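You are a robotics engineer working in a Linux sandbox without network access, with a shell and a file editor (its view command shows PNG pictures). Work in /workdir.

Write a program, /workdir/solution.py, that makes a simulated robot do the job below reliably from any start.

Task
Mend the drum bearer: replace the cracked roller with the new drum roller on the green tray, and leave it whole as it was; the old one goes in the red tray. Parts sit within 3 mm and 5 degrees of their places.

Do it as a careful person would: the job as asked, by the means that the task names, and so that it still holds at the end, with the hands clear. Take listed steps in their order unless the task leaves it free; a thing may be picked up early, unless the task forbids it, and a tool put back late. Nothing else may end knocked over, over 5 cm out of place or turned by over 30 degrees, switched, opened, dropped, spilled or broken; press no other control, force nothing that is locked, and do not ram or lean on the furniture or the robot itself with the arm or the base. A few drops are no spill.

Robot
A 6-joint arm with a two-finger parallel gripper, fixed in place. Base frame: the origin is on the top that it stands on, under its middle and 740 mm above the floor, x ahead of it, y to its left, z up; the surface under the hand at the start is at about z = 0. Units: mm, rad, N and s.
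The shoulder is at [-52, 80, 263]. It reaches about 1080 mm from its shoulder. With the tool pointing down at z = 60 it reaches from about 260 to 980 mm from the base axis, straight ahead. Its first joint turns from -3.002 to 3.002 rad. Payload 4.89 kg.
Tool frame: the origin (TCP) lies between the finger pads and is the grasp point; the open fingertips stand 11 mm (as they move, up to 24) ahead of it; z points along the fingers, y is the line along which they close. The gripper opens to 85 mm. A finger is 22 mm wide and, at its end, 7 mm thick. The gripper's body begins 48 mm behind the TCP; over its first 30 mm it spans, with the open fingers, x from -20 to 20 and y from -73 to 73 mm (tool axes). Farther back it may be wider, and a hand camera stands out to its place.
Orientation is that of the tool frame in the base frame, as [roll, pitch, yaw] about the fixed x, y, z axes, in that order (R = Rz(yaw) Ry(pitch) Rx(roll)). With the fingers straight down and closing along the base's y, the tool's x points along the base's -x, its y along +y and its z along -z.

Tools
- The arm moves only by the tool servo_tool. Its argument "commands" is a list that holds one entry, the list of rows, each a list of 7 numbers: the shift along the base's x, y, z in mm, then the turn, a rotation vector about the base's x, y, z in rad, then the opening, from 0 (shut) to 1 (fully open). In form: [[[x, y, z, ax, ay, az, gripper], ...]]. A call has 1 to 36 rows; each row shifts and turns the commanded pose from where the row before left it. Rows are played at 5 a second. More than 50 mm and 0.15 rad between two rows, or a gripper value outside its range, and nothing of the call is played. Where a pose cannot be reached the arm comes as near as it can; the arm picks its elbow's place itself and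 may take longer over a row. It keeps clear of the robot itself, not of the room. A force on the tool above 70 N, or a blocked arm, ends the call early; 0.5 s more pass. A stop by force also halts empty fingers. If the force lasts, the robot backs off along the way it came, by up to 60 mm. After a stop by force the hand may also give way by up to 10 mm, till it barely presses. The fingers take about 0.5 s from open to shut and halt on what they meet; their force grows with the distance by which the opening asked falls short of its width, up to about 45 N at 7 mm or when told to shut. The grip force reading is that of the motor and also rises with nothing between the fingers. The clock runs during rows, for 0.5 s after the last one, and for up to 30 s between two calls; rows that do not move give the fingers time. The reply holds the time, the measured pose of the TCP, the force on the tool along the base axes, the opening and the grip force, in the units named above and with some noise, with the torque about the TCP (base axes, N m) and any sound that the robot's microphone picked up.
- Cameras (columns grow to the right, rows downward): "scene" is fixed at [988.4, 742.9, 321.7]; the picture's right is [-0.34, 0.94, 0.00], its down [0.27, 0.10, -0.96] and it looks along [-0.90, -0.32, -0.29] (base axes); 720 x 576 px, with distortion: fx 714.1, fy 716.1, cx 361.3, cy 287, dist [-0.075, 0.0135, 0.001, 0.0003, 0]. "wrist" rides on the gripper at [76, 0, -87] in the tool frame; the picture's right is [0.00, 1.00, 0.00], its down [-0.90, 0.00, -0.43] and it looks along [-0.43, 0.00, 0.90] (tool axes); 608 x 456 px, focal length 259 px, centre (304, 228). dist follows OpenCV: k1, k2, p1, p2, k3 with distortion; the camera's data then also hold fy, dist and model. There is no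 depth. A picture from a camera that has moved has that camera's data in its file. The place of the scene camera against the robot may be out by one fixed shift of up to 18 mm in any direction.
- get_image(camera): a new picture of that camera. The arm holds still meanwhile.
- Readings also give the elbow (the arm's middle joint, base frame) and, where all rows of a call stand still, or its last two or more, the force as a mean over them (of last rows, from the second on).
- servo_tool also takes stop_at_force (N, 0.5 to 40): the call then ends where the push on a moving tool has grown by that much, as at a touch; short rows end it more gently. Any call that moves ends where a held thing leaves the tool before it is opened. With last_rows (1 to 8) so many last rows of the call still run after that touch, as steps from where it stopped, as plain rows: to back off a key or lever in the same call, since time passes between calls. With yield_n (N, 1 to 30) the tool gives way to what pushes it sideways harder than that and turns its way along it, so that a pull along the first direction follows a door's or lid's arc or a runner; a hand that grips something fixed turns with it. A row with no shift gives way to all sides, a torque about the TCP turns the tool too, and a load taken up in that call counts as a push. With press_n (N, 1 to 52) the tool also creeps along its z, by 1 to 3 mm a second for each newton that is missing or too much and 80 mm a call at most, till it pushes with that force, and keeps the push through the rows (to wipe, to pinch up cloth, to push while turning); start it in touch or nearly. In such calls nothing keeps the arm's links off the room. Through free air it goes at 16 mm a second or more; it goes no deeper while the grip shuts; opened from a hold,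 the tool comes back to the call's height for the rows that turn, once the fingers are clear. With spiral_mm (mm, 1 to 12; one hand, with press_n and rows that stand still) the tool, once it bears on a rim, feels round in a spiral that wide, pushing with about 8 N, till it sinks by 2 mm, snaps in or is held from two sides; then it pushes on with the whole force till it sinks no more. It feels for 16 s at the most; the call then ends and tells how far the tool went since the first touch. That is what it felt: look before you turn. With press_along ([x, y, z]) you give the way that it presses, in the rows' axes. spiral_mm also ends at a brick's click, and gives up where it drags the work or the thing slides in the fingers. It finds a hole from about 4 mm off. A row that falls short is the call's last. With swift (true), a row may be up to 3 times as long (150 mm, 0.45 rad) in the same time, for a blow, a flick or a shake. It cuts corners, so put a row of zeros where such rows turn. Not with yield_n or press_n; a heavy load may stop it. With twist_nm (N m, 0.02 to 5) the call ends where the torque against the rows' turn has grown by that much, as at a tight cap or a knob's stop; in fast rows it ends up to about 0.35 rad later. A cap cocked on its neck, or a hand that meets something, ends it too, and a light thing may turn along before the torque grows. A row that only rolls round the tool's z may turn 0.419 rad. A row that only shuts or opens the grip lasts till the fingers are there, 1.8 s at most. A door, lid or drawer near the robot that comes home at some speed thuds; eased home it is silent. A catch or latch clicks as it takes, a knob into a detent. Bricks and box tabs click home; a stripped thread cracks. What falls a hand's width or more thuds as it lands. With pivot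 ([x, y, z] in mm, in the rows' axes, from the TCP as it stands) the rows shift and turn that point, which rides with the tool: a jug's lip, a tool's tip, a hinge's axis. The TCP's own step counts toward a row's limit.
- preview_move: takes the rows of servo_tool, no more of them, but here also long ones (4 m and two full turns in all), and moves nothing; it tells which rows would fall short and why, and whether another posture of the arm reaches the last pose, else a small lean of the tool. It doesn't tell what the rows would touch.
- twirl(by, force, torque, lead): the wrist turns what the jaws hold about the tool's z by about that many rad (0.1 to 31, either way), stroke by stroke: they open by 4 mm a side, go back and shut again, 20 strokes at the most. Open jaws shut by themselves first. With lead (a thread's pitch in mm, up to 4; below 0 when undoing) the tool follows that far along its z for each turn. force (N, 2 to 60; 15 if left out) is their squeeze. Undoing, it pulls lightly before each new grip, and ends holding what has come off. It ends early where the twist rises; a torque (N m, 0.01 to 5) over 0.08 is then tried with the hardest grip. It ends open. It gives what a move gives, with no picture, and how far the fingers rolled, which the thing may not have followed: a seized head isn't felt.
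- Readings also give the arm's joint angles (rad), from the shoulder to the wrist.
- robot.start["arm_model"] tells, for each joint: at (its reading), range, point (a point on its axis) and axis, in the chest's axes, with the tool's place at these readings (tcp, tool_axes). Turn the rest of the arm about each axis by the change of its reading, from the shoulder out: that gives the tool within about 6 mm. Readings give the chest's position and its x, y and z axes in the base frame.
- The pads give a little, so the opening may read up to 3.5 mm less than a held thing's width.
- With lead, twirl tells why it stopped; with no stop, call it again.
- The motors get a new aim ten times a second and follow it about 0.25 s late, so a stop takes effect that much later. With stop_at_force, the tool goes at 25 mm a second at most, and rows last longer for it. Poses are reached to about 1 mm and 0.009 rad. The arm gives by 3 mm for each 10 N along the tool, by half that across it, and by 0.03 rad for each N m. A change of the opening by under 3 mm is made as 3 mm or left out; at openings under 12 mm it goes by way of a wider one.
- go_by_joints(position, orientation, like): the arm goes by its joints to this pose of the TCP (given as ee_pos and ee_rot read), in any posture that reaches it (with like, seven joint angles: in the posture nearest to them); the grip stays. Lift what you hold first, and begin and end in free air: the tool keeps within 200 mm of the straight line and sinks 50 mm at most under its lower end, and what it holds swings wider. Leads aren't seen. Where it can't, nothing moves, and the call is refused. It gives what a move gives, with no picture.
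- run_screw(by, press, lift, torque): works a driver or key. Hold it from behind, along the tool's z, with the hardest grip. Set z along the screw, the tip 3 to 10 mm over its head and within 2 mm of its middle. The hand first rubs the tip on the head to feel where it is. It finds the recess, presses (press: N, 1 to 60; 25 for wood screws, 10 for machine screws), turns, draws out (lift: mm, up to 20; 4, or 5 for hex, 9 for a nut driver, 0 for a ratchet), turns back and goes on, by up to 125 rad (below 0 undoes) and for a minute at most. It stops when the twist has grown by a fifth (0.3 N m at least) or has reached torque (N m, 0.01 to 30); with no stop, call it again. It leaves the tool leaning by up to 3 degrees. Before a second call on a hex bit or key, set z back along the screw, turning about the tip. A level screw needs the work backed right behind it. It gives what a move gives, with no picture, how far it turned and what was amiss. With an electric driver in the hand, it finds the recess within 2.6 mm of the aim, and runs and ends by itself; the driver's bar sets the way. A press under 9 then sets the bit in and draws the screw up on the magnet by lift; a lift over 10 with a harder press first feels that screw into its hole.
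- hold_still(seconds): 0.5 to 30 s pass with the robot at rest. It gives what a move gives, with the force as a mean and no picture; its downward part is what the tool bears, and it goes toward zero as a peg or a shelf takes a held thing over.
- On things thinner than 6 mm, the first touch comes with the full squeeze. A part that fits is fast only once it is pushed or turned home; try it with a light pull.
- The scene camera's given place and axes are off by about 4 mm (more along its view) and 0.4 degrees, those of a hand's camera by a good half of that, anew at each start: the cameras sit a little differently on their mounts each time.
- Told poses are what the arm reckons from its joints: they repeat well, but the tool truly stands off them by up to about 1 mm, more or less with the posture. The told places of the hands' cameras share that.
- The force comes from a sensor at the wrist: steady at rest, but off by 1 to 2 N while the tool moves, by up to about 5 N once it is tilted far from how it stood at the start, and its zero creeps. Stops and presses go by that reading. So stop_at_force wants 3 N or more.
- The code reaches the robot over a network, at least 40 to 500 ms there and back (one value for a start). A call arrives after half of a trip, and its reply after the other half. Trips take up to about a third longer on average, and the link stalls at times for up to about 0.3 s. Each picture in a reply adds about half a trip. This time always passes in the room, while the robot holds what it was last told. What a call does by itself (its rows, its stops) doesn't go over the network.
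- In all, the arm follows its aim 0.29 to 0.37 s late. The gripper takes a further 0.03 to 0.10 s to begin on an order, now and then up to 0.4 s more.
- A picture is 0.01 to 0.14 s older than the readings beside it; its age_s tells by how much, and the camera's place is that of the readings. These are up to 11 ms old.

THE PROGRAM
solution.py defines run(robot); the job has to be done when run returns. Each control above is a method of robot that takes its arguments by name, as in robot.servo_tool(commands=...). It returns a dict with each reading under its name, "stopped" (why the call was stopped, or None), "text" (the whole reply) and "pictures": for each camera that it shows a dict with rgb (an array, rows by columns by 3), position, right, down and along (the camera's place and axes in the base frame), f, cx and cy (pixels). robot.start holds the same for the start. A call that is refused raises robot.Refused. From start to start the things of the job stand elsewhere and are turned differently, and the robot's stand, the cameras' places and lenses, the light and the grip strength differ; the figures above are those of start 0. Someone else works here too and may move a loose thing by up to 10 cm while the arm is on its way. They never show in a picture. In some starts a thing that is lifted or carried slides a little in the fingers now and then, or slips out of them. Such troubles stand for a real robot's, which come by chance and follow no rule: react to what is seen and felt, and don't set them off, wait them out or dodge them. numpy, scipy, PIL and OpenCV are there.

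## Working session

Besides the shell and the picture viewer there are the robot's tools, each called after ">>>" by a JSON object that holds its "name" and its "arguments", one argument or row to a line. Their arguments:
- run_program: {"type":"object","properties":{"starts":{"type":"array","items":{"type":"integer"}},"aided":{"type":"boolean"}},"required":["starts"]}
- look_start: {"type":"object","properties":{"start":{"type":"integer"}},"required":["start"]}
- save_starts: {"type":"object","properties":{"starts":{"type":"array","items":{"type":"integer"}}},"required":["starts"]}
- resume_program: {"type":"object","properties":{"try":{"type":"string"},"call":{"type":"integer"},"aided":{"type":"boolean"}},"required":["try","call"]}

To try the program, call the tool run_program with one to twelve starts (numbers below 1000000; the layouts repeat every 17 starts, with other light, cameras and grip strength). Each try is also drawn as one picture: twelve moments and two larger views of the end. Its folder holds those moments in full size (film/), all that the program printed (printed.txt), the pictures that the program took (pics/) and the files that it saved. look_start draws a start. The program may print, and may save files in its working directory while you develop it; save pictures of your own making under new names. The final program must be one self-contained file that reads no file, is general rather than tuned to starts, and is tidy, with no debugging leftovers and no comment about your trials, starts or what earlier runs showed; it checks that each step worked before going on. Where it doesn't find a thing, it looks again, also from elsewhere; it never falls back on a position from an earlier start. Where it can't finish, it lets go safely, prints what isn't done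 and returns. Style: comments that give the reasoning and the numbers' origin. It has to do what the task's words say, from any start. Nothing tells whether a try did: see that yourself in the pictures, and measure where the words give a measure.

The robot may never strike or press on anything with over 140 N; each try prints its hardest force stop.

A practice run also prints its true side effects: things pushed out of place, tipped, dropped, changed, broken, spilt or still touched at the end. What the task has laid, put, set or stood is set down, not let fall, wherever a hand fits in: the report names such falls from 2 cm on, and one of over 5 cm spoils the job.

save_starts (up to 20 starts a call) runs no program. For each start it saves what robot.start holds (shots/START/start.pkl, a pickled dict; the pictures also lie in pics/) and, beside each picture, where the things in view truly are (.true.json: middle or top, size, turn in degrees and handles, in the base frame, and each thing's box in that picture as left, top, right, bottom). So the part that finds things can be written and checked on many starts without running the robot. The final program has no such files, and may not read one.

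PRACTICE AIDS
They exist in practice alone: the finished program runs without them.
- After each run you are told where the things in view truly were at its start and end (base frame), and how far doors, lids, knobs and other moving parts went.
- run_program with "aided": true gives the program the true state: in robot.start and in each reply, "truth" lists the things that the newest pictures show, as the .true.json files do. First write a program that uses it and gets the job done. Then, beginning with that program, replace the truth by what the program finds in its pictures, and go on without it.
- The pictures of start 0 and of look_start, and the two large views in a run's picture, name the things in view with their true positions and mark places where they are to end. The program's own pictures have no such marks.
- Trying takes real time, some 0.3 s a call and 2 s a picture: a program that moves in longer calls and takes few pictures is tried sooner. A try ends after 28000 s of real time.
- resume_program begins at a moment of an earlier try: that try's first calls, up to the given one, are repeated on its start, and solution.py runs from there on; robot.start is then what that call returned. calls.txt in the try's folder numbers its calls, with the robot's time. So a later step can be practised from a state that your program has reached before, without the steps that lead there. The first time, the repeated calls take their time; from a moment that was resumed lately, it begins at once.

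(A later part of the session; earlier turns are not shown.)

```bash
cd /workdir && cat p3_job.py
```

```text
# -------------------------------------------------------------------- the job

HIGH = 320.0        # TCP height that passes over the leaflet (265 mm)
LOOK = 100.0        # TCP height for close looks: the fingertips clear the caps (69 mm)
CARRY = 80.0        # height of a carried part's underside, over the caps too
FINGER_PLAY = 16.0  # the fingers go down this much wider than the part
# Near its base the arm can't point straight down, but can with leaning fingers.
LEANS = (0.0, 0.26, 0.44, 0.61)
# Leaning farther back brings the camera down to the stacks, farther forward
# the wrist down to the table.
LEAN_BACK, LEAN_FORWARD = -0.3, 1.1


def grasp_pose(body, yaw, lean):
    """The pose in which the pads close across the part's diameter.

    The fingertips' lowest corner comes 7 mm under its middle, but stays 2 mm
    over what it rests on; a finger is 22 mm wide.  A point 5 mm from the tip
    is put on the part's middle line.
    """
    lowest = max(body.underside + 2, body.centre[2] - 7)
    pads = np.array([*body.centre[:2], lowest + 11 * abs(np.sin(lean)) + 5 * np.cos(lean)])
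    return Pose(pads - attitude(yaw, lean).apply([0, 0, fingertip(2 * body.part.radius) - 5]), yaw, lean)


class Hold:
    """How a part sits in the hand."""

    def __init__(self, body, pose):
        self.part = body.part
        self.offset, self.axis = attitude(pose.yaw, pose.lean).inv().apply([body.centre - pose.position, body.axis])
        # The lean that brings the part nearest to upright.  One that is upside
        # down is turned forward, where the hand can go farther.
        upright = wrap(np.arctan2(self.axis[0], -self.axis[2]) - 1.5) + 1.5
        self.lean = float(np.clip(upright, LEAN_BACK, LEAN_FORWARD))

    def body(self, pose):
        offset, axis = attitude(pose.yaw, pose.lean).apply([self.offset, self.axis])
        return Cylinder(self.part, pose.position + offset, axis)

    def pose(self, place, underside, turn=0.0, lean=None):
        """The pose that holds the part over a place; by default as upright as can be."""
        pose = Pose(np.zeros(3), inward(place) + turn, self.lean if lean is None else lean)
        body = self.body(pose)
        return pose._replace(position=np.array([*(place[:2] - body.centre[:2]), underside - body.underside]))


class Job:
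    def __init__(self, robot):
        self.robot, self.arm = robot, Arm(robot)
        self.mount = np.zeros(6)            # the hand camera's mounting error
        self.axle = self.twin = None        # the axle being mended, and the other one
        self.on_axle = [OLD_ROLLER, COLLAR, CAP]
        self.last_seen = {}                 # part: its middle
        self.trays = {}                     # colour: outline
        self.table = None
        self.hold = None

    @property
    def plate(self):
        return Plate(self.axle, self.twin)

    def others(self, part):
        """All other parts, where they were last seen."""
        return stack(self.twin) + [Cylinder(other, place) for other, place in self.last_seen.items() if other is not part]

    def is_on_axle(self, body):
        return gap(body.centre, self.axle) < 6 and body.underside > PLATE_TOP + 5

    # ---- looking round from above

    def look(self):
        fingers = Fingers(self.arm.pose, self.arm.reply["grip_width"])
        return View(self.robot.get_image(camera="wrist")["pictures"]["wrist"], [fingers]).mounted(self.mount)

    def look_from(self, poses):
        views = []
        for pose in poses:
            self.arm.move(pose)
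            views.append(self.look())
        return views

    def climb(self):
        """Get up high.  Over the bearer the way is known to be free."""
        pose = self.arm.pose
        if pose.position[2] < HIGH - 30 and self.axle is not None:
            self.arm.move(over(self.axle, max(LOOK + 15, pose.position[2]), lean=LEANS[1]))
            self.arm.move(over(self.axle, HIGH, lean=LEANS[1]))
        elif pose.position[2] < HIGH - 5:
            self.arm.move(at_least(pose, HIGH))

    def way_round(self, angle, radius):
        """High poses that swing round the base in short chords instead of cutting across it."""
        start = azimuth(self.arm.pose.position)
        angles = np.linspace(start, angle, 2 + int(abs(angle - start) / 0.6))[1:]
        return [over(FIRST_JOINT + radius * heading(a), HIGH, lean=LEANS[1]) for a in angles]

    def come_down(self):
        if self.arm.pose.position[2] > 200:
            for pose in self.way_round(azimuth(self.axle), 460)[:-1]:
                self.arm.move(pose)
            self.arm.move(over(self.axle, HIGH, lean=LEANS[1]))
            self.arm.move(over(self.axle, LOOK + 15, lean=LEANS[1]))

    def look_from_above(self, place):
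        """Two views, about 120 mm apart, from where the arm can be when high up."""
        self.climb()
        views = []
        for side in (-0.12, 0.12):
            way = self.way_round(azimuth(place) + side, np.clip(gap(place, FIRST_JOINT), 460, 700))
            if self.arm.reaches(way):
                for pose in way:
                    self.arm.move(pose)
                views.append(self.look())
        return views

    def search(self, what, examine, hints, near=None):
        """Look from above until examine(views) finds something, and return that.

        First near the given place, then where hints(view) point in the scene
        camera's picture, and at last along an arc round the base.
        """
        def lookouts():
            if near is not None:
                yield near
            yield from hints(View(self.robot.get_image(camera="scene")["pictures"]["scene"]))[:3]
            middle = self.robot.start["ee_pos"] if self.axle is None else self.axle
            for swing, radius in ((0, 460), (0.5, 460), (0.3, 700), (-0.3, 700), (-0.5, 460), (-1, 500), (1, 500)):
                yield FIRST_JOINT + radius * heading(azimuth(middle) + swing)

        for place in lookouts():
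            views = self.look_from_above(place)
            if len(views) == 2 and (found := examine(views)):
                return found
        raise Unfinished(f"the {what} is nowhere to be seen")

    # ---- the bearer and the trays

    def note_bearer(self, axle, twin):
        self.axle, self.twin = axle, twin
        for part in self.on_axle:
            self.last_seen[part] = Cylinder.seated(part, axle).centre

    def find_bearer(self):
        """Find the bearer from above, come down over it and return the views."""
        def examine(views):
            if axles := sight_bearer(views, self.on_axle):
                self.note_bearer(*axles)
                return views
            return None

        views = self.search("bearer", examine, sight_stacks, self.axle)
        self.come_down()
        return views

    def calibrate(self, views):
        """Measure both axles and the hand camera's mounting error together.

        The camera sits some mm off its told place, and a bore leaves 0.3 mm
        of play.  Seen with the hand turned and leaning, the stacks stay put
        only for the true mounting, which fixes all to about 0.3 mm.
        """
        for turn, lean in ((0.0, LEANS[2]), (1.3, 0.0), (-1.3, 0.0)):
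            pose = over(self.axle, LOOK + 10, turn, lean)
            if self.arm.reaches([pose]):
                views = views + self.look_from([pose])

        def scene_at(values):
            bodies = stack(values[6:8]) + stack(values[8:])
            return [(view.mounted(values[:6]), bodies) for view in views]

        values, score = fit(scene_at, [0] * 6 + [*self.axle, *self.twin], [3] * 3 + [0.006] * 3 + [6] * 4,
                            (14, 8, 4, 2, 2))
        if len(views) < 3 or score < 0.75 or abs(gap(values[6:8], values[8:]) - AXLE_SPACING) > 2:
            raise Mishap("the views of the bearer don't agree")
        self.mount = values[:6]
        self.note_bearer(values[6:8], values[8:])

    def bearer_in_place(self, views, parts):
        """Follow the bearer, which stands loose.  False if it has gone far."""
        axle, twin, score = fit_bearer(views, self.axle, self.twin, parts)
        # One or two views give the twin stack to 0.3 mm, but a bare axle only to
        # 1.2 mm, by the plate's edges.  Within twice that the survey is the better measure.
        if score > CONFIRMED and (gap(twin, self.twin) > 0.8 or gap(axle, self.axle) > 2.4):
            self.note_bearer(axle, twin)
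        return score > CONFIRMED

    def note_trays(self, views):
        """Keep each tray's fullest outline, unless a view shows the tray beyond it."""
        for view in views:
            for colour in ("red", "green"):
                seen, known = sight_tray(view, colour), self.trays.get(colour)
                if seen is not None and (known is None or cv2.contourArea(seen) > cv2.contourArea(known)
                                         or min(depth_in(known, corner) for corner in seen) < -20):
                    self.trays[colour] = seen

    def find_red_tray(self, near=None):
        def examine(views):
            self.note_trays(views)
            return "red" in self.trays

        self.trays.pop("red", None)
        self.search("red tray", examine, lambda view: tray_hints(view, "red"), near)

    def survey(self):
        """Find the bearer, the red tray and the new roller before anything is taken apart."""
        for _ in range(3):
            try:
                views = self.find_bearer()
                self.calibrate(views)
                break
            except Mishap as mishap:
                print(f"Survey: {mishap}; looking again.")
                self.arm.move(raised(self.arm.pose, 10))
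        else:
            raise Unfinished("the bearer could not be measured")
        views = [view.mounted(self.mount) for view in views]
        self.table = Table(views, self.plate)
        if not self.sight(NEW_ROLLER, views):
            self.search(NEW_ROLLER.name, lambda views: self.sight(NEW_ROLLER, views),
                        lambda view: tray_hints(view, "green"))
        if "red" not in self.trays:
            self.find_red_tray()

    # ---- finding a part

    def believable(self, body, score):
        """Could a part be here?  Off the known table and trays the fit has to be very good."""
        on_bearer = self.plate.distance(body.centre) < 20
        if gap(body.centre, self.twin) < 15 or not -6 < body.underside < (CARRY if on_bearer else TRAY_RIM):
            return False
        known = self.table.covers(body.centre) or any(depth_in(tray, body.centre) > -10 for tray in self.trays.values())
        return score > (CONFIRMED if known else CERTAIN)

    def sight(self, part, views, places=()):
        """The part as these views show it, or None."""
        self.note_trays(views)
        body = measure(part, [view.behind(self.others(part)) for view in views], places, self.believable)
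        if body:
            self.last_seen[part] = body.centre
        return body

    def close_views(self, place, turns):
        """Views of a place with the hand turned so, or by half of that where the arm is cramped."""
        place = FIRST_JOINT + max(gap(place, FIRST_JOINT), 220) * heading(azimuth(place))
        ways = ([over(place, LOOK, share * turn, lean) for turn in turns] for share in (1, 0.5) for lean in LEANS)
        return self.look_from(next(filter(self.arm.reaches, ways), []))

    def look_closely(self, part, turns):
        """Measure a part from two sides where it was last seen; None if it isn't there."""
        self.come_down()
        self.arm.opening = FULLY_OPEN
        for _ in range(3):
            place = self.last_seen[part]
            views = self.close_views(place, turns)
            if not views:
                return None
            if gap(place, self.axle) < 60 and not self.bearer_in_place(views, [p for p in self.on_axle if p is not part]):
                self.find_bearer()
                continue
            body = self.sight(part, views, [place, Cylinder.seated(part, self.axle).centre])
            if body is None:
                return None
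            if gap(body.centre, place) < 40:
                return self.way_up(body, views) if part is CAP else body
        return None

    def way_up(self, cap, views):
        """Only the cap's two ends differ.  On its side it has to be looked at end on."""
< truncated lines 292-333 >
...t is near the axle, roomy, away from the leaflet, and far enough
        # from the base for the hand to lean either way.
        cost = (np.linalg.norm(places - self.axle, axis=1) - np.minimum(self.table.room, 110)
                + np.maximum(0, 80 - (places - plate.centre[:2]) @ heading(self.table.open_side))
                + np.maximum(0, 400 - np.linalg.norm(places - FIRST_JOINT, axis=1)))
        while good.any():
            spot = places[good][cost[good].argmin()]
            yield spot
            good &= np.linalg.norm(places - spot, axis=1) > 40

    # ---- picking up

    def plan_grasp(self, body, goal):
        """A grasp with room for the hand, from which it can also reach goal = (place, level)."""
        leans = LEANS
        if UPRIGHT < body.tilt < np.pi - UPRIGHT:
            # Close across the tilt, with the top end toward the camera:
            # leaning forward then raises it.  Either end of a roller or collar will do.
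            ends = [body, body.flipped()] if body.part is not CAP and body.tilt > 1 else [body]
            choices = sorted(((end, turn_for(body.centre, end.slope)) for end in ends), key=lambda c: abs(c[1]))
            leans = (*LEANS[:1], LEAN_BACK, *LEANS[1:])
        else:
            choices = [(body, turn) for turn in sorted(np.arange(-7, 8) * 0.4, key=abs)]
        if body.tilt > 2:
            # A cap on its head falls back there unless it is turned by 1.2 rad.
            leans = (LEAN_BACK, *LEANS)

        def merit(choice):
            # Over 6 mm of room is as good as any; a stack should not hide the part.
            end, grasp = choice
            camera = grasp.position + attitude(grasp.yaw, grasp.lean).apply([76, 0, -107])
            hidden = any(other.hides(camera, end.centre[None])[0] for other in self.others(end.part))
            return min(self.hand_room(grasp, end), 6) - 3 * hidden

        grasps = [(end, grasp_pose(end, inward(body.centre) + turn, lean)) for lean in leans for end, turn in choices]
        for end, grasp in sorted(grasps, key=merit, reverse=True):
            way = [at_least(grasp, LOOK), grasp, at_least(grasp, LOOK)]
            if goal:
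                way += [Hold(end, grasp).pose(goal[0], level) for level in (CARRY, goal[1])]
            if self.arm.reaches(way):
                return end, grasp
        raise Unfinished(f"the {body.part.name} lies out of reach")

    def pick(self, body, goal=None):
        arm, part = self.arm, body.part
        width = 2 * part.radius
        body, grasp = self.plan_grasp(body, goal)
        arm.opening = width + FINGER_PLAY
        arm.move(at_least(grasp, LOOK))

        # A last look with the fingertips just over the part: it may have been
        # moved, and from here the camera's errors are smallest.
        arm.move(raised(grasp, body.centre[2] - body.underside + 14), step=20)
        seen, score = fit_part([self.look().behind(self.others(part))], body, [3, 3, 0.3], 0.01, (8, 4, 2, 2))
        if score < CONFIRMED or gap(seen.centre, body.centre) > 5:
            raise Mishap("it is no longer where it was")
        if seen.tilt < UPRIGHT:
            seen = Cylinder(part, seen.centre)
        grasp = grasp_pose(seen, grasp.yaw, grasp.lean)
        if arm.ease_down(grasp):
            # A finger is on a rim.  Gripping higher will do if half the wall is left.
            arm.shift(1.5, 2)
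            if arm.pose.position[2] - grasp.position[2] > part.height / 2:
                raise Mishap("a finger met something beside it")

        arm.set_fingers(width + 3)
        hold = Hold(seen, arm.pose)
        hold.offset[1] = 0.0        # the pads centre it
        if part is CAP and self.is_on_axle(seen):
            self.pull_cap()
        else:
            arm.send([STILL] * 3, [width - 2, 0, 0])
        if abs(arm.reply["grip_width"] - width) > 3:
            raise Mishap("the fingers did not close on it")
        self.hold, arm.held_width, arm.opening = hold, arm.reply["grip_width"], 0.0
        if part in self.on_axle:
            self.on_axle.remove(part)
        self.lift()

    def pull_cap(self):
        """Draw the cap over its catch (7 to 12 N) while the grip tightens.

        A sudden hard grip alone springs the cap, and it then snaps back on
        so fast that the bearer comes up with it.  Rising in the same rows
        carries it clear of the catch as soon as it is free.
        """
        rises, openings = [0.1, 0.3, 1.5, 2, 2, 2, 0, 0], [17, 14, 11, 8, 8, 8, 8, 8]
        self.arm.send([[0, 0, z, 0, 0, 0] for z in rises], openings)
        if self.arm.last_click != "pop" and self.arm.push < -5:
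            self.arm.shift(-sum(rises), 2)
            raise Mishap("it sticks on the axle")

    def lift(self):
        """Raise the held part; along the axle by feel, as a pull of 10 N would tip the bearer."""
        arm, body = self.arm, self.hold.body(self.arm.pose)
        start = arm.pose.position[2]
        if self.is_on_axle(body) and body.underside < AXLE_TOP and arm.shift(AXLE_TOP + 3 - body.underside, 4, touch=8):
            arm.feel_down(arm.pose.position[2] - start)
            self.release()
            raise Mishap("it binds on the axle")
        arm.move(raised(arm.pose, max(0.0, CARRY - self.hold.body(arm.pose).underside)), step=20)

    def check_hold(self, view):
        """See whether the part has slid in the fingers, and allow for it."""
        pose = self.arm.pose
        believed = self.hold.body(pose)
        closing = attitude(pose.yaw, pose.lean).apply([0, 1, 0])
        seen, score = fit_held(view, believed, closing)
        if score < CONFIRMED:
            raise Mishap("it sits askew in the fingers")
        # One picture tells little about a shift along its line of sight, and
        # a small part's tilt only to 0.06 rad; so only a clear slide counts.
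        shift = seen.centre - believed.centre
        across = unit(np.cross(closing, believed.centre - view.origin))
        if abs(shift @ across) < 1.2 and np.linalg.norm(seen.axis - believed.axis) < 0.09:
            seen = Cylinder(seen.part, believed.centre + (shift @ closing) * closing, believed.axis)
        self.hold = Hold(seen, pose)

    # ---- setting down

    def release(self):
        """Open, and draw the fingers straight up."""
        arm = self.arm
        width = arm.reply["grip_width"]
        if self.hold:
            # Held or dropped, the part is to be looked for under the hand.
            body, self.hold = self.hold.body(arm.pose), None
            self.last_seen[body.part] = body.centre if width > 5 else np.append(body.centre[:2], body.part.height / 2)
        arm.set_fingers(width + FINGER_PLAY if width > 5 else FULLY_OPEN)
        arm.move(at_least(raised(arm.pose, 5), LOOK), step=20)

    def lay(self, place, level, turn=0.0):
        """Lower the part by feel until it rests, and let go."""
        arm, hold = self.arm, self.hold
        arm.move(hold.pose(place, CARRY, turn))
        # Feeling begins over the height of a tray's rim or of a stray part.
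        arm.move(hold.pose(place, level + 25, turn), step=20)
        if not arm.feel_down(25 + 8):
            raise Mishap("it found nothing to rest on")
        self.release()

    def put_aside(self):
        """Lay the held part on the table, as upright as the hand can.

        A tumbled one then tips the rest of the way; a cap on its head comes
        onto its side, for the next round.  That takes a hand that leans far,
        so the wrist goes out to the open side.
        """
        arm, hold = self.arm, self.hold
        level_lean = min(hold.lean, arm.pose.lean)
        for spot in self.free_spots(hold.part):
            turns = [0.0] if hold.lean <= LEANS[-1] + 0.05 else [
                turn_for(spot, self.table.open_side + np.pi + swing) for swing in (0, 0.5, -0.5, 1, -1)]
            for turn in turns:
                # The hand turns before it leans, so that the wrist sweeps no wide circle.
                plumb, high, low = (hold.pose(spot, CARRY, turn, level_lean),
                                    hold.pose(spot, CARRY, turn), hold.pose(spot, 0.0, turn))
                if self.hand_room(low, hold.body(low)) > 6 and arm.reaches([plumb, high, low, high, plumb]):
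                    arm.move(plumb)
                    self.lay(spot, 0.0, turn)
                    arm.move(plumb)
                    return
        raise Unfinished("there is no free place on the table")

    def lay_in_red_tray(self):
        """The tray is light and may have been shifted: look at it from straight above."""
        for _ in range(4):
            place = middle_of(self.trays["red"])
            self.arm.move(self.hold.pose(place, CARRY))
            view = self.look()
            outline = sight_tray(view, "red")
            if outline is None:
                self.find_red_tray(place)
                self.come_down()
            elif depth_in(outline, place) < 50:
                self.trays["red"] = outline
            else:
                self.check_hold(view)
                return self.lay(place, TRAY_FLOOR)
        raise Mishap("the red tray keeps moving")

    def line_up(self):
        """Bring the held part over the axle, checking both in a picture."""
        arm = self.arm
        for _ in range(4):
            arm.move(self.hold.pose(self.axle, CARRY))
            view, axle = self.look(), self.axle
            self.check_hold(view)
            if not LEAN_BACK < self.hold.lean < LEANS[-1] + 0.1:
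                raise Mishap("it has swivelled in the fingers")
            if not self.bearer_in_place([view.behind([self.hold.body(arm.pose)])], self.on_axle):
                self.find_bearer()
            elif gap(axle, self.axle) < 3:
                return
        raise Mishap("the bearer keeps moving")

    def slide_on(self):
        """Thread the held part down the axle to its seat."""
        arm, part = self.arm, self.hold.part

        def left():
            return self.hold.body(arm.pose).underside - part.seat

        self.line_up()
        if not arm.ease_down(self.hold.pose(self.axle, AXLE_TOP + 3)):
            arm.feel_down(left() + 3, touch=6)
        # Over 0.7 mm off, the bore catches on the axle's tip, and then maybe on
        # the step under it.  The cap's catch stops it 1.4 mm short in any case.
        before = np.inf
        while 3.5 < left() < before - 1.5:
            before = left()
            arm.send([STILL] * 2, press_n=8, press_along=[0, 0, -1], spiral_mm=3)
        if left() > 3.5 or not self.is_on_axle(self.hold.body(arm.pose)):
            raise Mishap("it does not go down the axle")
        self.release()

    def press_cap(self):
        """Push the cap over its catch with the shut fingertips, till it snaps.

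        That takes about 25 N, more than the pads may hold by friction.  The
        arm gives 3 mm for each 10 N, so each call adds about 10 N.
        """
        arm = self.arm
        arm.opening = 0.0
        arm.move(over(self.axle, CAP_TOP + 8 + fingertip(0), lean=arm.pose.lean))
        if arm.feel_down(12):
            for _ in range(7):
                if arm.last_click == "snap" or arm.push > 46:
                    break
                arm.send([[0, 0, -1, 0, 0, 0]] * 3 + [STILL] * 2)
        arm.shift(30, 5)

    # ---- the steps

    def recover(self):
        """After a mishap, leave the hand empty and clear of the things."""
        arm = self.arm
        if self.hold and arm.reply["grip_width"] > 5:
            arm.held_width = arm.reply["grip_width"]
            self.lift()
            self.come_down()
            self.put_aside()
        else:
            self.release()
            arm.move(arm.pose._replace(lean=min(arm.pose.lean, LEANS[-1])))
            arm.send([STILL] * 8)       # whatever fell comes to rest

    def bring(self, part, goal, put, is_there, laid=False):
        """Get a part to its place.  goal() tells where that is, put() takes it there.

        A part that fell into its place doesn't count: it has to be `laid`.
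        """
        troubled = False
        for _ in range(14):
            try:
                if troubled:
                    self.recover()
                    troubled = laid = False
                body = self.locate(part)
                if body.tilt > UPRIGHT:
                    self.pick(body)
                    self.put_aside()
                    laid = False
                elif laid and is_there(body):
                    return
                else:
                    self.pick(body, goal())
                    put()
                    laid = True
            except Mishap as mishap:
                print(f"The {part.name}: {mishap}; trying again.")
                troubled = True
        raise Unfinished(f"the {part.name} could not be brought to its place")

    def park(self, part):
        self.bring(part, lambda: None, self.put_aside, lambda body: self.plate.distance(body.centre) > part.radius)

    def scrap_old_roller(self, laid=False):
        self.bring(OLD_ROLLER, lambda: (middle_of(self.trays["red"]), TRAY_FLOOR), self.lay_in_red_tray,
                   lambda body: depth_in(self.trays["red"], body.centre) > body.part.radius, laid)

    def mount_part(self, part, laid=False):
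        self.bring(part, lambda: (self.axle, part.seat), self.slide_on,
                   lambda body: gap(body.centre, self.axle) < 2.5 and abs(body.underside - part.seat) < 3, laid)
        if part not in self.on_axle:
            self.on_axle.append(part)

    def mount_cap(self):
        self.mount_part(CAP)
        for _ in range(3):
            if self.arm.last_click == "snap":
                return
            self.press_cap()
            self.mount_part(CAP, laid=True)
        raise Unfinished("the cap's catch did not click")

    def finish(self):
        self.scrap_old_roller(laid=True)
        self.arm.move(over(self.axle, LOOK + 15, lean=LEANS[1]))
        self.arm.move(over(self.axle, 200, lean=LEANS[1]))


def run(robot):
    job = Job(robot)
    steps = [("find the bearer, the red tray and the new roller", job.survey),
             ("take off the axle cap", lambda: job.park(CAP)),
             ("take off the thrust collar", lambda: job.park(COLLAR)),
             ("lay the cracked roller in the red tray", job.scrap_old_roller),
             ("fit the new roller", lambda: job.mount_part(NEW_ROLLER)),
             ("fit the thrust collar", lambda: job.mount_part(COLLAR)),
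             ("snap on the axle cap", job.mount_cap),
             ("check the red tray and get clear", job.finish)]
    try:
        while steps:
            steps[0][1]()
            print(f"Done: {steps.pop(0)[0]}.")
    except (Unfinished, Mishap, robot.Refused) as reason:
        print(f"Stopped: {reason}.  Not done: {'; '.join(name for name, _ in steps)}.")
        try:
            job.recover()
        except (Unfinished, Mishap, robot.Refused) as reason:
            print(f"The hand could not be cleared: {reason}.")
```

```bash
cd /workdir && cat p2_arm.py && cat inj2.py && cat lg.sh build.sh
```

```text
# -------------------------------------------------------------------- the arm

class Mishap(Exception):
    """A step went wrong; looking again and repeating it may mend that."""


class Unfinished(Exception):
    """The job can't be carried on."""


FIRST_JOINT = np.array([60.0, 0.0])     # where the arm's upright axis stands
FULLY_OPEN = 85.0
STILL = [0.0] * 6

# `yaw` is the side that the hand's camera is on; `lean` tips the fingers
# toward that side, about the line along which they close.
Pose = namedtuple("Pose", "position yaw lean")


def attitude(yaw, lean):
    return Rotation.from_euler("ZYX", [yaw, -lean, np.pi])


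def azimuth(place):
    return float(np.arctan2(place[1] - FIRST_JOINT[1], place[0] - FIRST_JOINT[0]))


def inward(place):
    """The yaw with the camera toward the base: the last joint is then mid-range."""
    return azimuth(place) + np.pi


def wrap(angle):
    return (angle + np.pi) % (2 * np.pi) - np.pi


def turn_for(place, yaw):
    """How far the hand must turn from inward; the last joint ends at 3.05 rad."""
    return float(np.clip(wrap(yaw - inward(place)), -2.95, 2.95))


def over(place, z, turn=0.0, lean=0.0):
    return Pose(np.array([place[0], place[1], z], float), inward(place) + turn, lean)


def raised(pose, by):
    return pose._replace(position=pose.position + by * UP)


def at_least(pose, z):
    return raised(pose, max(0.0, z - pose.position[2]))


def rows_between(start, goal, step, turn, start_attitude):
    """Rows of at most `step` mm and `turn` rad along a straight way."""
    way, yaw, lean = goal.position - start.position, goal.yaw - start.yaw, goal.lean - start.lean
    count = int(max(1, np.ceil(np.linalg.norm(way) / step), np.ceil(np.hypot(yaw, lean) / turn)))
    attitudes = [start_attitude] + [attitude(start.yaw + yaw * share, start.lean + lean * share)
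                                    for share in np.arange(1, count + 1) / count]
    return [[*way / count, *(b * a.inv()).as_rotvec()] for a, b in zip(attitudes, attitudes[1:])]


def fingertip(width):
    """How far the fingertips stand ahead of the TCP; they swing back as they open."""
    return float(np.interp(width, [0, 28, 58, 85], [24, 23.7, 19.4, 11]))


def hand_outline(pose, width):
    """Points on those sides of the hand that may meet something beside a part."""
    fingers = [(x, side * (width / 2 + out), fingertip(width) - back) for x in (-11, 0, 11) for side in (-1, 1)
               for out, back in ((0, 0), (8, 0), (14, 20), (24, 40))]
    knuckles = [(x, y, -48) for x in (-20, 20) for y in np.linspace(-73, 73, 9)]
    wrist = [(-45, y, z) for y in (-25, 0, 25) for z in range(-80, -260, -20)]
    camera = [(x, y, -65) for x in (55, 75, 95) for y in (-20, 0, 20)]
    return pose.position + attitude(pose.yaw, pose.lean).apply(fingers + knuckles + wrist + camera)


class Fingers:
    """The fingers as something that hides things from the hand's camera."""

    def __init__(self, pose, width):
        self.position, self.to_tool, self.width = pose.position, attitude(pose.yaw, pose.lean).inv(), width

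    def hides(self, eye, points):
        start = (points - self.position) @ self.to_tool.as_matrix().T
        way = self.to_tool.apply(eye - self.position) - start
        hidden = np.zeros(len(points), bool)
        for x in (-11, 11):
            # Where the line of sight passes the fingers' two narrow sides.
            # From their tips backward the links spread out by about 0.7 to 1.
            share = (x - start[:, 0]) / np.where(abs(way[:, 0]) > 1e-6, way[:, 0], 1e-6)
            _, y, z = (start + share[:, None] * way).T
            back, out = fingertip(self.width) + 1 - z, abs(y) - self.width / 2
            hidden |= (share > 0) & (share < 1) & (back > 0) & ((out > 0) | (z < -48)) & (out < 12 + 0.7 * back)
        return hidden


class Arm:
    """Moves, grips and listens."""

    def __init__(self, robot):
        self.robot, self.reply = robot, robot.start
        self.opening = FULLY_OPEN
        self.held_width = None      # while set, every call checks that the part is still there
        self.last_click = None      # "pop" as the cap comes off, "snap" as it takes

    @property
    def pose(self):
        position = np.array(self.reply["ee_pos"], float)
        yaw, pitch, _ = Rotation.from_euler("xyz", self.reply["ee_rot"]).as_euler("ZYX")
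        return Pose(position, inward(position) + wrap(yaw - inward(position)), -pitch)

    @property
    def push(self):
        """The force with which the hand bears down; negative for a pull."""
        return self.reply.get("mean force", self.reply["wrist_force"])[2]

    @property
    def grips_something(self):
        return self.opening < 10 and self.reply["grip_width"] > self.opening + 4

    def send(self, rows, openings=None, **options):
        """Play rows of shift and turn; tells whether they were stopped early."""
        openings = openings or [self.opening] * len(rows)
        self.opening = openings[-1]
        commands = [[*map(float, row), opening / FULLY_OPEN] for row, opening in zip(rows, openings)]
        self.reply = self.robot.servo_tool(commands=[commands], **options)
        self.last_click = [self.last_click, *re.findall("pop|snap", str(self.reply.get("heard")))][-1]
        if self.held_width and abs(self.reply["grip_width"] - self.held_width) > 4:
            self.held_width = None
            raise Mishap("it slipped in the fingers")
        return bool(self.reply["stopped"])

    def play(self, rows, touch=None):
        """Play any number of rows and a still one, since the arm follows 0.35 s late."""
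        rows = [*rows, STILL]
        options = {"stop_at_force": touch} if touch else {}
        return any(self.send(rows[i:i + 36], **options) for i in range(0, len(rows), 36))

    def shift(self, z, step, touch=None):
        """Go up or down from the commanded pose, as is right when in contact."""
        count = max(1, int(np.ceil(abs(z) / step)))
        return self.play([[0, 0, z / count, 0, 0, 0]] * count, touch)

    def feel_down(self, depth, touch=4):
        """Go down till something is felt.  At 5 mm/s even steel is met without a jolt."""
        return self.shift(-depth, 1, touch)

    def rows_to(self, goal, step):
        """Rows from the measured pose to the goal; they also take out any roll."""
        return rows_between(self.pose, goal, step, 0.12, Rotation.from_euler("xyz", self.reply["ee_rot"]))

    def move(self, goal, step=40.0):
        """Go straight through free air.  A second go takes out what a press has left."""
        for _ in range(2):
            if self.play(self.rows_to(goal, step)):
                raise Mishap("the arm was stopped on its way")
            if np.linalg.norm(self.pose.position - goal.position) < 3:
                return
        raise Mishap("the arm fell short of its goal")

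    def ease_down(self, goal):
        """Go down to a pose by feel; tells whether something was in the way."""
        if self.play(self.rows_to(goal, 2.0), touch=7):
            return True
        # The arm's aim moves in steps of about 1 mm along each axis, so only
        # an error of over half a step can be taken out.
        for _ in range(3):
            error = goal.position - self.pose.position
            error[abs(error) < 0.6] = 0
            if not error.any():
                break
            self.play([[*error, 0, 0, 0]])
        return False

    def reaches(self, poses):
        """Can the arm go through these poses, turning the way that move() would?"""
        rows = [[*map(float, row), 1.0] for start, goal in zip([self.pose, *poses], poses)
                for row in rows_between(start, goal, 1000, 1.5, attitude(start.yaw, start.lean))]
        return "would fall short" not in self.robot.preview_move(commands=[rows])["text"]

    def set_fingers(self, opening):
        self.held_width = None
        self.send([STILL] * 2, [min(opening, FULLY_OPEN)] * 2)

# ======================= harness: drop held parts at random moments
_mv=Arm.move; _S={'n':0,'rng':None}
def _m(s,goal,step=40.0):
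    if _S['rng'] is None: _S['rng']=np.random.default_rng(int(abs(s.robot.start['ee_pos'][0]*10))+int(np.asarray(s.robot.start['pictures']['wrist']['rgb']).sum())%1000)
    g=_S['rng']
    if s.held_width and _S['n']<5 and g.random()<0.3 and goal.position[2]<200:
        _S['n']+=1; p=s.pose; d=g.uniform(0,.7) if p.position[2]>95 and goal.position[2]>95 and p.lean<.3 else 0
        _L('HARNESS drop',_J.hold.part.name,'lean %.2f'%d)
        if d: _mv(s,p._replace(lean=p.lean+d)); goal=goal._replace(lean=min(1.1,goal.lean+d))
        rows=s.rows_to(goal,step); k=int(g.integers(len(rows))); rows=(rows[:k+3]+[STILL]*7)[:36]
        w=min(85,s.held_width+14)
        s.send(rows,([0]*k+[w]*3+[0]*36)[:len(rows)])
    _mv(s,goal,step)
Arm.move=_m
#!/bin/bash
# lg.sh RUN FROM TO : compact log between call numbers
awk -v a=$2 -v b=$3 '/^[0-9]/{n=$1} n>=a && n<=b' runs/$1/log.txt | grep -v "look_from<\|picture\|fit_bearer\|fit_part" | sed -E 's/<[a-z_<]*//; s/\[-?3\.1[0-9]*, /[/; s/, /,/g' | cut -c1-${4:-150}
#!/bin/bash
# build.sh [extra files...]  -> solution.py ; final.py is always the clean one
cd /workdir; cat p1_vision.py p2_arm.py p3_job.py > final.py; cat final.py "$@" > solution.py; python -m py_compile solution.py && wc -l final.py
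```

```bash
cd /workdir && sed -n 288,340p p3_job.py; cat dbg.py; cat runs/018_start16/printed.txt | head -40; tail -30 runs/018_start16/log.txt | cut -c1-260
```

```text
        near = self.last_seen[part]
        return self.search(part.name, lambda views: self.sight(part, views) and nearby(),
                           lambda view: sorted(view.sightings(part, part.height / 2), key=lambda p: gap(p, near)), near)

    # ---- where there is room

    def hand_room(self, pose, body):
        """The least distance from the open hand to anything higher than what the part rests on."""
        points = hand_outline(pose, 2 * body.part.radius + FINGER_PLAY)
        things = [(np.linalg.norm(points[:, :2] - other.centre[:2], axis=1) - other.part.radius,
                   other.centre[2] + other.part.height / 2) for other in self.others(body.part)]
        things += [(np.array([abs(depth_in(tray, point)) - 6 for point in points]), TRAY_RIM)
                   for tray in self.trays.values()]
        things.append((self.plate.distance(points), PLATE_TOP))
        if not self.is_on_axle(body):
            # The axle's foot is 20 mm wide.
            things.append((np.linalg.norm(points[:, :2] - self.axle, axis=1) - 10, AXLE_TOP))
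        return min(np.maximum(beside, points[:, 2] - top).min() for beside, top in things if top > body.underside + 4)

    def free_spots(self, part):
        """Places on the table with room for the open hand, the best first."""
        places, plate = self.table.places, self.plate
        good = plate.distance(places) > 55
        for other in self.others(part):
            good &= np.linalg.norm(places - other.centre[:2], axis=1) > other.part.radius + 55
        # Best is near the axle, roomy, away from the leaflet, and far enough
        # from the base for the hand to lean either way.
        cost = (np.linalg.norm(places - self.axle, axis=1) - np.minimum(self.table.room, 110)
                + np.maximum(0, 80 - (places - plate.centre[:2]) @ heading(self.table.open_side))
                + np.maximum(0, 400 - np.linalg.norm(places - FIRST_JOINT, axis=1)))
        while good.any():
            spot = places[good][cost[good].argmin()]
            yield spot
            good &= np.linalg.norm(places - spot, axis=1) > 40

    # ---- picking up

    def plan_grasp(self, body, goal):
        """A grasp with room for the hand, from which it can also reach goal = (place, level)."""
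        leans = LEANS
        if UPRIGHT < body.tilt < np.pi - UPRIGHT:
            # Close across the tilt, with the top end toward the camera:
            # leaning forward then raises it.  Either end of a roller or collar will do.
            ends = [body, body.flipped()] if body.part is not CAP and body.tilt > 1 else [body]
            choices = sorted(((end, turn_for(body.centre, end.slope)) for end in ends), key=lambda c: abs(c[1]))
            leans = (*LEANS[:1], LEAN_BACK, *LEANS[1:])
        else:
            choices = [(body, turn) for turn in sorted(np.arange(-7, 8) * 0.4, key=abs)]
        if body.tilt > 2:
            # A cap on its head falls back there unless it is turned by 1.2 rad.
            leans = (LEAN_BACK, *LEANS)

        def merit(choice):


# ======================= development logging (not in the final file)
import pickle as _pk, time as _tm
_LOG=open('log.txt','w'); np.set_printoptions(precision=2,suppress=True,linewidth=200)
def _L(*a): print(*a,file=_LOG,flush=True)
_KN=['time_s','ee_pos','ee_rot','wrist_force','mean force','wrist_torque','grip_width','gripper_force','joint angles','elbow',"joints allow a turn about the tool's z of",'chest position','chest axes','truth','pictures']
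class _Spy:
    def __init__(s,r): s.r=r; s.start=r.start; s.Refused=r.Refused; s.n=0; s.last=r.start; s.truth=None
    def servo_tool(s,**k):
        import sys
        l=s.last=s.r.servo_tool(**k); s.n+=1; f=sys._getframe(1); names=[]
        while f and len(names)<5:
            if f.f_code.co_name not in('send','play','<genexpr>','w','<lambda>'): names.append(f.f_code.co_name)
            f=f.f_back
        ex=[x[:150] if 'as was asked' not in x else x[:18] for x in l['text'].split('\n') if x.split(':')[0] not in _KN+['stops so far']]
        _L(s.n,'<'.join(names[:3]),l['time_s'],l['ee_pos'],l['ee_rot'],'F',l.get('mean force',l['wrist_force']),'w',l['grip_width'],*ex)
        return l
    def get_image(s,camera):
        r=s.r.get_image(camera=camera); s.n+=1; p=r['pictures'][camera]
        import json
        t=r.get('truth'); t=t['things'] if isinstance(t,dict) else t; s.truth=t or s.truth
        json.dump(dict(truth=t,pos=s.last['ee_pos'],rot=s.last['ee_rot'],w=s.last['grip_width'],cam={k:np.asarray(v).tolist() for k,v in p.items() if k!='rgb'}),open('t_%03d.json'%s.n,'w'))
        cv2.imwrite('t_%03d.png'%s.n,p['rgb'][:,:,::-1]); _L(s.n,'picture',camera); return r
    def preview_move(s,**k):
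        r=s.r.preview_move(**k); s.n+=1
        if 'would fall' in r['text']: _L(s.n,'preview',r['text'][:140].replace('\n',' '))
        return r
def _b(b): return None if b is None else '%s %s tilt %.1f under %.1f'%(b.part.name,b.centre,np.degrees(b.tilt),b.underside)
def _spy(name,show):
    f=globals()[name]
    def w(*a,**k):
        t=_tm.time(); r=f(*a,**k); s=show(r,*a)
        if s: _L('   ',name,s,'%.1fs'%(_tm.time()-t))
        return r
    globals()[name]=w
_spy('measure',lambda r,p,v,*a:str(_b(r))+(' s %.2f'%support([(w,[r]) for w in v]) if r else ''))
_spy('fit_part',lambda r,v,g,*a:'%s d %s s %.2f'%(_b(r[0]),r[0].centre-g.centre,r[1]) if len(v)==1 else '')
_spy('fit_held',lambda r,v,g,c:'d %s y %.2f tilt %.1f s %.2f'%(r[0].centre-g.centre,(r[0].centre-g.centre)@c,np.degrees(np.cross(g.axis,r[0].axis)@c),r[1]))
_spy('fit_bearer',lambda r,v,a,t,*x:'daxle %s dtwin %s s %.2f'%(r[0]-a,r[1]-t,r[2]) if gap(a,t)>50 else '')
_spy('sight_bearer',lambda r,*a:str(r))
_spy('closed_end_up',lambda r,v,c:str(_b(r)))
_run=run
def run(robot):
    global _R
    _R=_Spy(robot); _run(_R); print('calls',_R.n,'time',_R.last['time_s'])
_cal=Job.survey
def _c(s):
    global _J
    _J=s; r=_cal(s); _L('    mount',s.mount,s.axle,s.twin,'open',s.table.open_side); _pk.dump((s.mount,s.axle,s.twin,(s.table.places,s.table.room),s.table.open_side,s.trays),open('cal.pkl','wb')); return r
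Job.survey=_c
_pg=Job.plan_grasp
def _g(s,b,goal):
    e,g=_pg(s,b,goal); _L('    grasp turn %.2f lean %.2f room %.1f'%(g.yaw-inward(b.centre),g.lean,s.hand_room(g,e)),_b(e)); return e,g
Job.plan_grasp=_g
Done: find the bearer, the red tray and the new roller.
The axle cap: it slipped in the fingers; trying again.
Stopped: the axle cap lies out of reach.  Not done: take off the axle cap; take off the thrust collar; lay the cracked roller in the red tray; fit the new roller; fit the thrust collar; snap on the axle cap; check the red tray and get clear.
calls 76 time 107.2
49 set_fingers<release<recover 78.7 [603.2, -521.0, 106.5] [-3.136, -0.609, 2.377] F [-0.52, -0.4, -0.81] w 85.3
50 move<_m<release 80.0 [603.4, -520.9, 110.5] [3.138, -0.612, 2.374] F [0.1, -0.7, -0.9] w 85.3
51 move<_m<recover 81.3 [603.6, -520.6, 111.0] [3.141, -0.604, 2.379] F [0.0, -0.5, -0.9] w 85.3
52 recover<bring<park 83.8 [603.5, -520.6, 110.9] [3.141, -0.604, 2.379] F [0.01, -0.55, -0.94] w 85.3
54 move<_m<look_from 87.0 [595.4, -513.2, 100.6] [-3.136, 0.0, -3.105] F [-0.7, -0.6, -0.1] w 85.3
55 picture wrist
56 move<_m<look_from 90.1 [595.2, -513.5, 99.7] [3.138, -0.002, 2.372] F [-0.4, -0.4, 0.4] w 85.3
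57 picture wrist
    measure axle cap [ 572.92 -499.16    9.09] tilt 81.5 under -1.7 s 0.83 0.6s
    closed_end_up None 0.0s
    closed_end_up None 0.0s
59 move<_m<look_from 93.0 [541.3, -460.6, 99.5] [3.136, 0.0, 2.269] F [-1.0, -0.9, 0.0] w 85.3
60 picture wrist
    closed_end_up None 0.0s
61 preview would fall short: row 3 (row 3: joint 6 at its end (1 is at the shoulder); short by 2.0 mm and 0.07 rad; no clear posture reaches the last p
62 preview would fall short: row 3 (row 3: joint 6 at its end (1 is at the shoulder); short by 2.0 mm and 0.052 rad; another posture of the arm reaches
63 preview would fall short: row 3 (row 3: joint 6 at its end (1 is at the shoulder); short by 2.0 mm and 0.052 rad; another posture of the arm reaches
64 preview would fall short: row 3 (row 3: joint 6 at its end (1 is at the shoulder); short by 2.0 mm and 0.07 rad; another posture of the arm reaches 
66 move<_m<look_from 98.8 [601.8, -540.3, 99.7] [-3.142, 0.002, -2.452] F [-1.2, -0.3, -0.3] w 85.3
67 picture wrist
    closed_end_up None 0.0s
68 preview would fall short: row 1, 2, 3 (row 1: joint 6 at its end (1 is at the shoulder); short by 3.0 mm and 0.07 rad; another posture of the arm re
69 preview would fall short: row 2, 3, 4 (row 2: joint 6 at its end (1 is at the shoulder); short by 3.0 mm and 0.087 rad; no clear posture reaches the
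70 preview would fall short: row 2, 3, 4 (row 2: joint 6 at its end (1 is at the shoulder); short by 3.0 mm and 0.07 rad; another posture of the arm re
71 preview would fall short: row 2, 3, 4 (row 2: joint 6 at its end (1 is at the shoulder); short by 3.0 mm and 0.07 rad; another posture of the arm re
72 preview would fall short: row 2, 3, 4 (row 2: joint 6 at its end (1 is at the shoulder); short by 3.0 mm and 0.07 rad; another posture of the arm re
73 set_fingers<release<recover 102.0 [601.8, -540.3, 99.8] [3.142, 0.002, -2.454] F [-1.12, -0.2, -0.24] w 85.3
74 move<_m<release 103.3 [601.9, -540.2, 105.0] [3.142, 0.002, -2.454] F [0.0, -0.2, -0.4] w 85.3
75 move<_m<recover 104.7 [601.9, -540.2, 104.9] [3.142, 0.002, -2.454] F [0.0, -0.4, -0.5] w 85.3
76 recover<run<run 107.2 [601.9, -540.2, 104.9] [3.142, 0.002, -2.454] F [0.04, -0.29, -0.5] w 85.3
```

```bash
cd /workdir && cat runs/018_start9/printed.txt | head -40; grep -n "HARNESS\|left the tool" runs/018_start9/log.txt | cut -c1-260
```

```text
Done: find the bearer, the red tray and the new roller.
The axle cap: it slipped in the fingers; trying again.
The axle cap: it slipped in the fingers; trying again.
The axle cap: it slipped in the fingers; trying again.
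The axle cap: it slipped in the fingers; trying again.
The axle cap: it slipped in the fingers; trying again.
The axle cap: it slipped in the fingers; trying again.
The axle cap: it slipped in the fingers; trying again.
The axle cap is not where it was; searching.
Stopped: the axle cap is nowhere to be seen.  Not done: take off the axle cap; take off the thrust collar; lay the cracked roller in the red tray; fit the new roller; fit the thrust collar; snap on the axle cap; check the red tray and get clear.
calls 313 time 421.8
37:HARNESS drop axle cap lean 0.14
95:HARNESS drop axle cap lean 0.40
122:HARNESS drop axle cap lean 0.55
161:HARNESS drop axle cap lean 0.00
191:HARNESS drop axle cap lean 0.01
217:200 move<_m<put_aside 291.6 [307.1, 350.4, 107.1] [3.136, 0.007, -1.389] F [0.4, -0.3, -0.6] w 0.0 stopped in row 8: the held thing left the tool; the commanded pose is now the measured one
246:227 move<_m<put_aside 328.4 [290.6, 343.5, 106.4] [3.14, -0.005, 2.532] F [0.5, 0.0, -0.3] w 0.0 stopped in row 23: the held thing left the tool; the commanded pose is now the measured one
```

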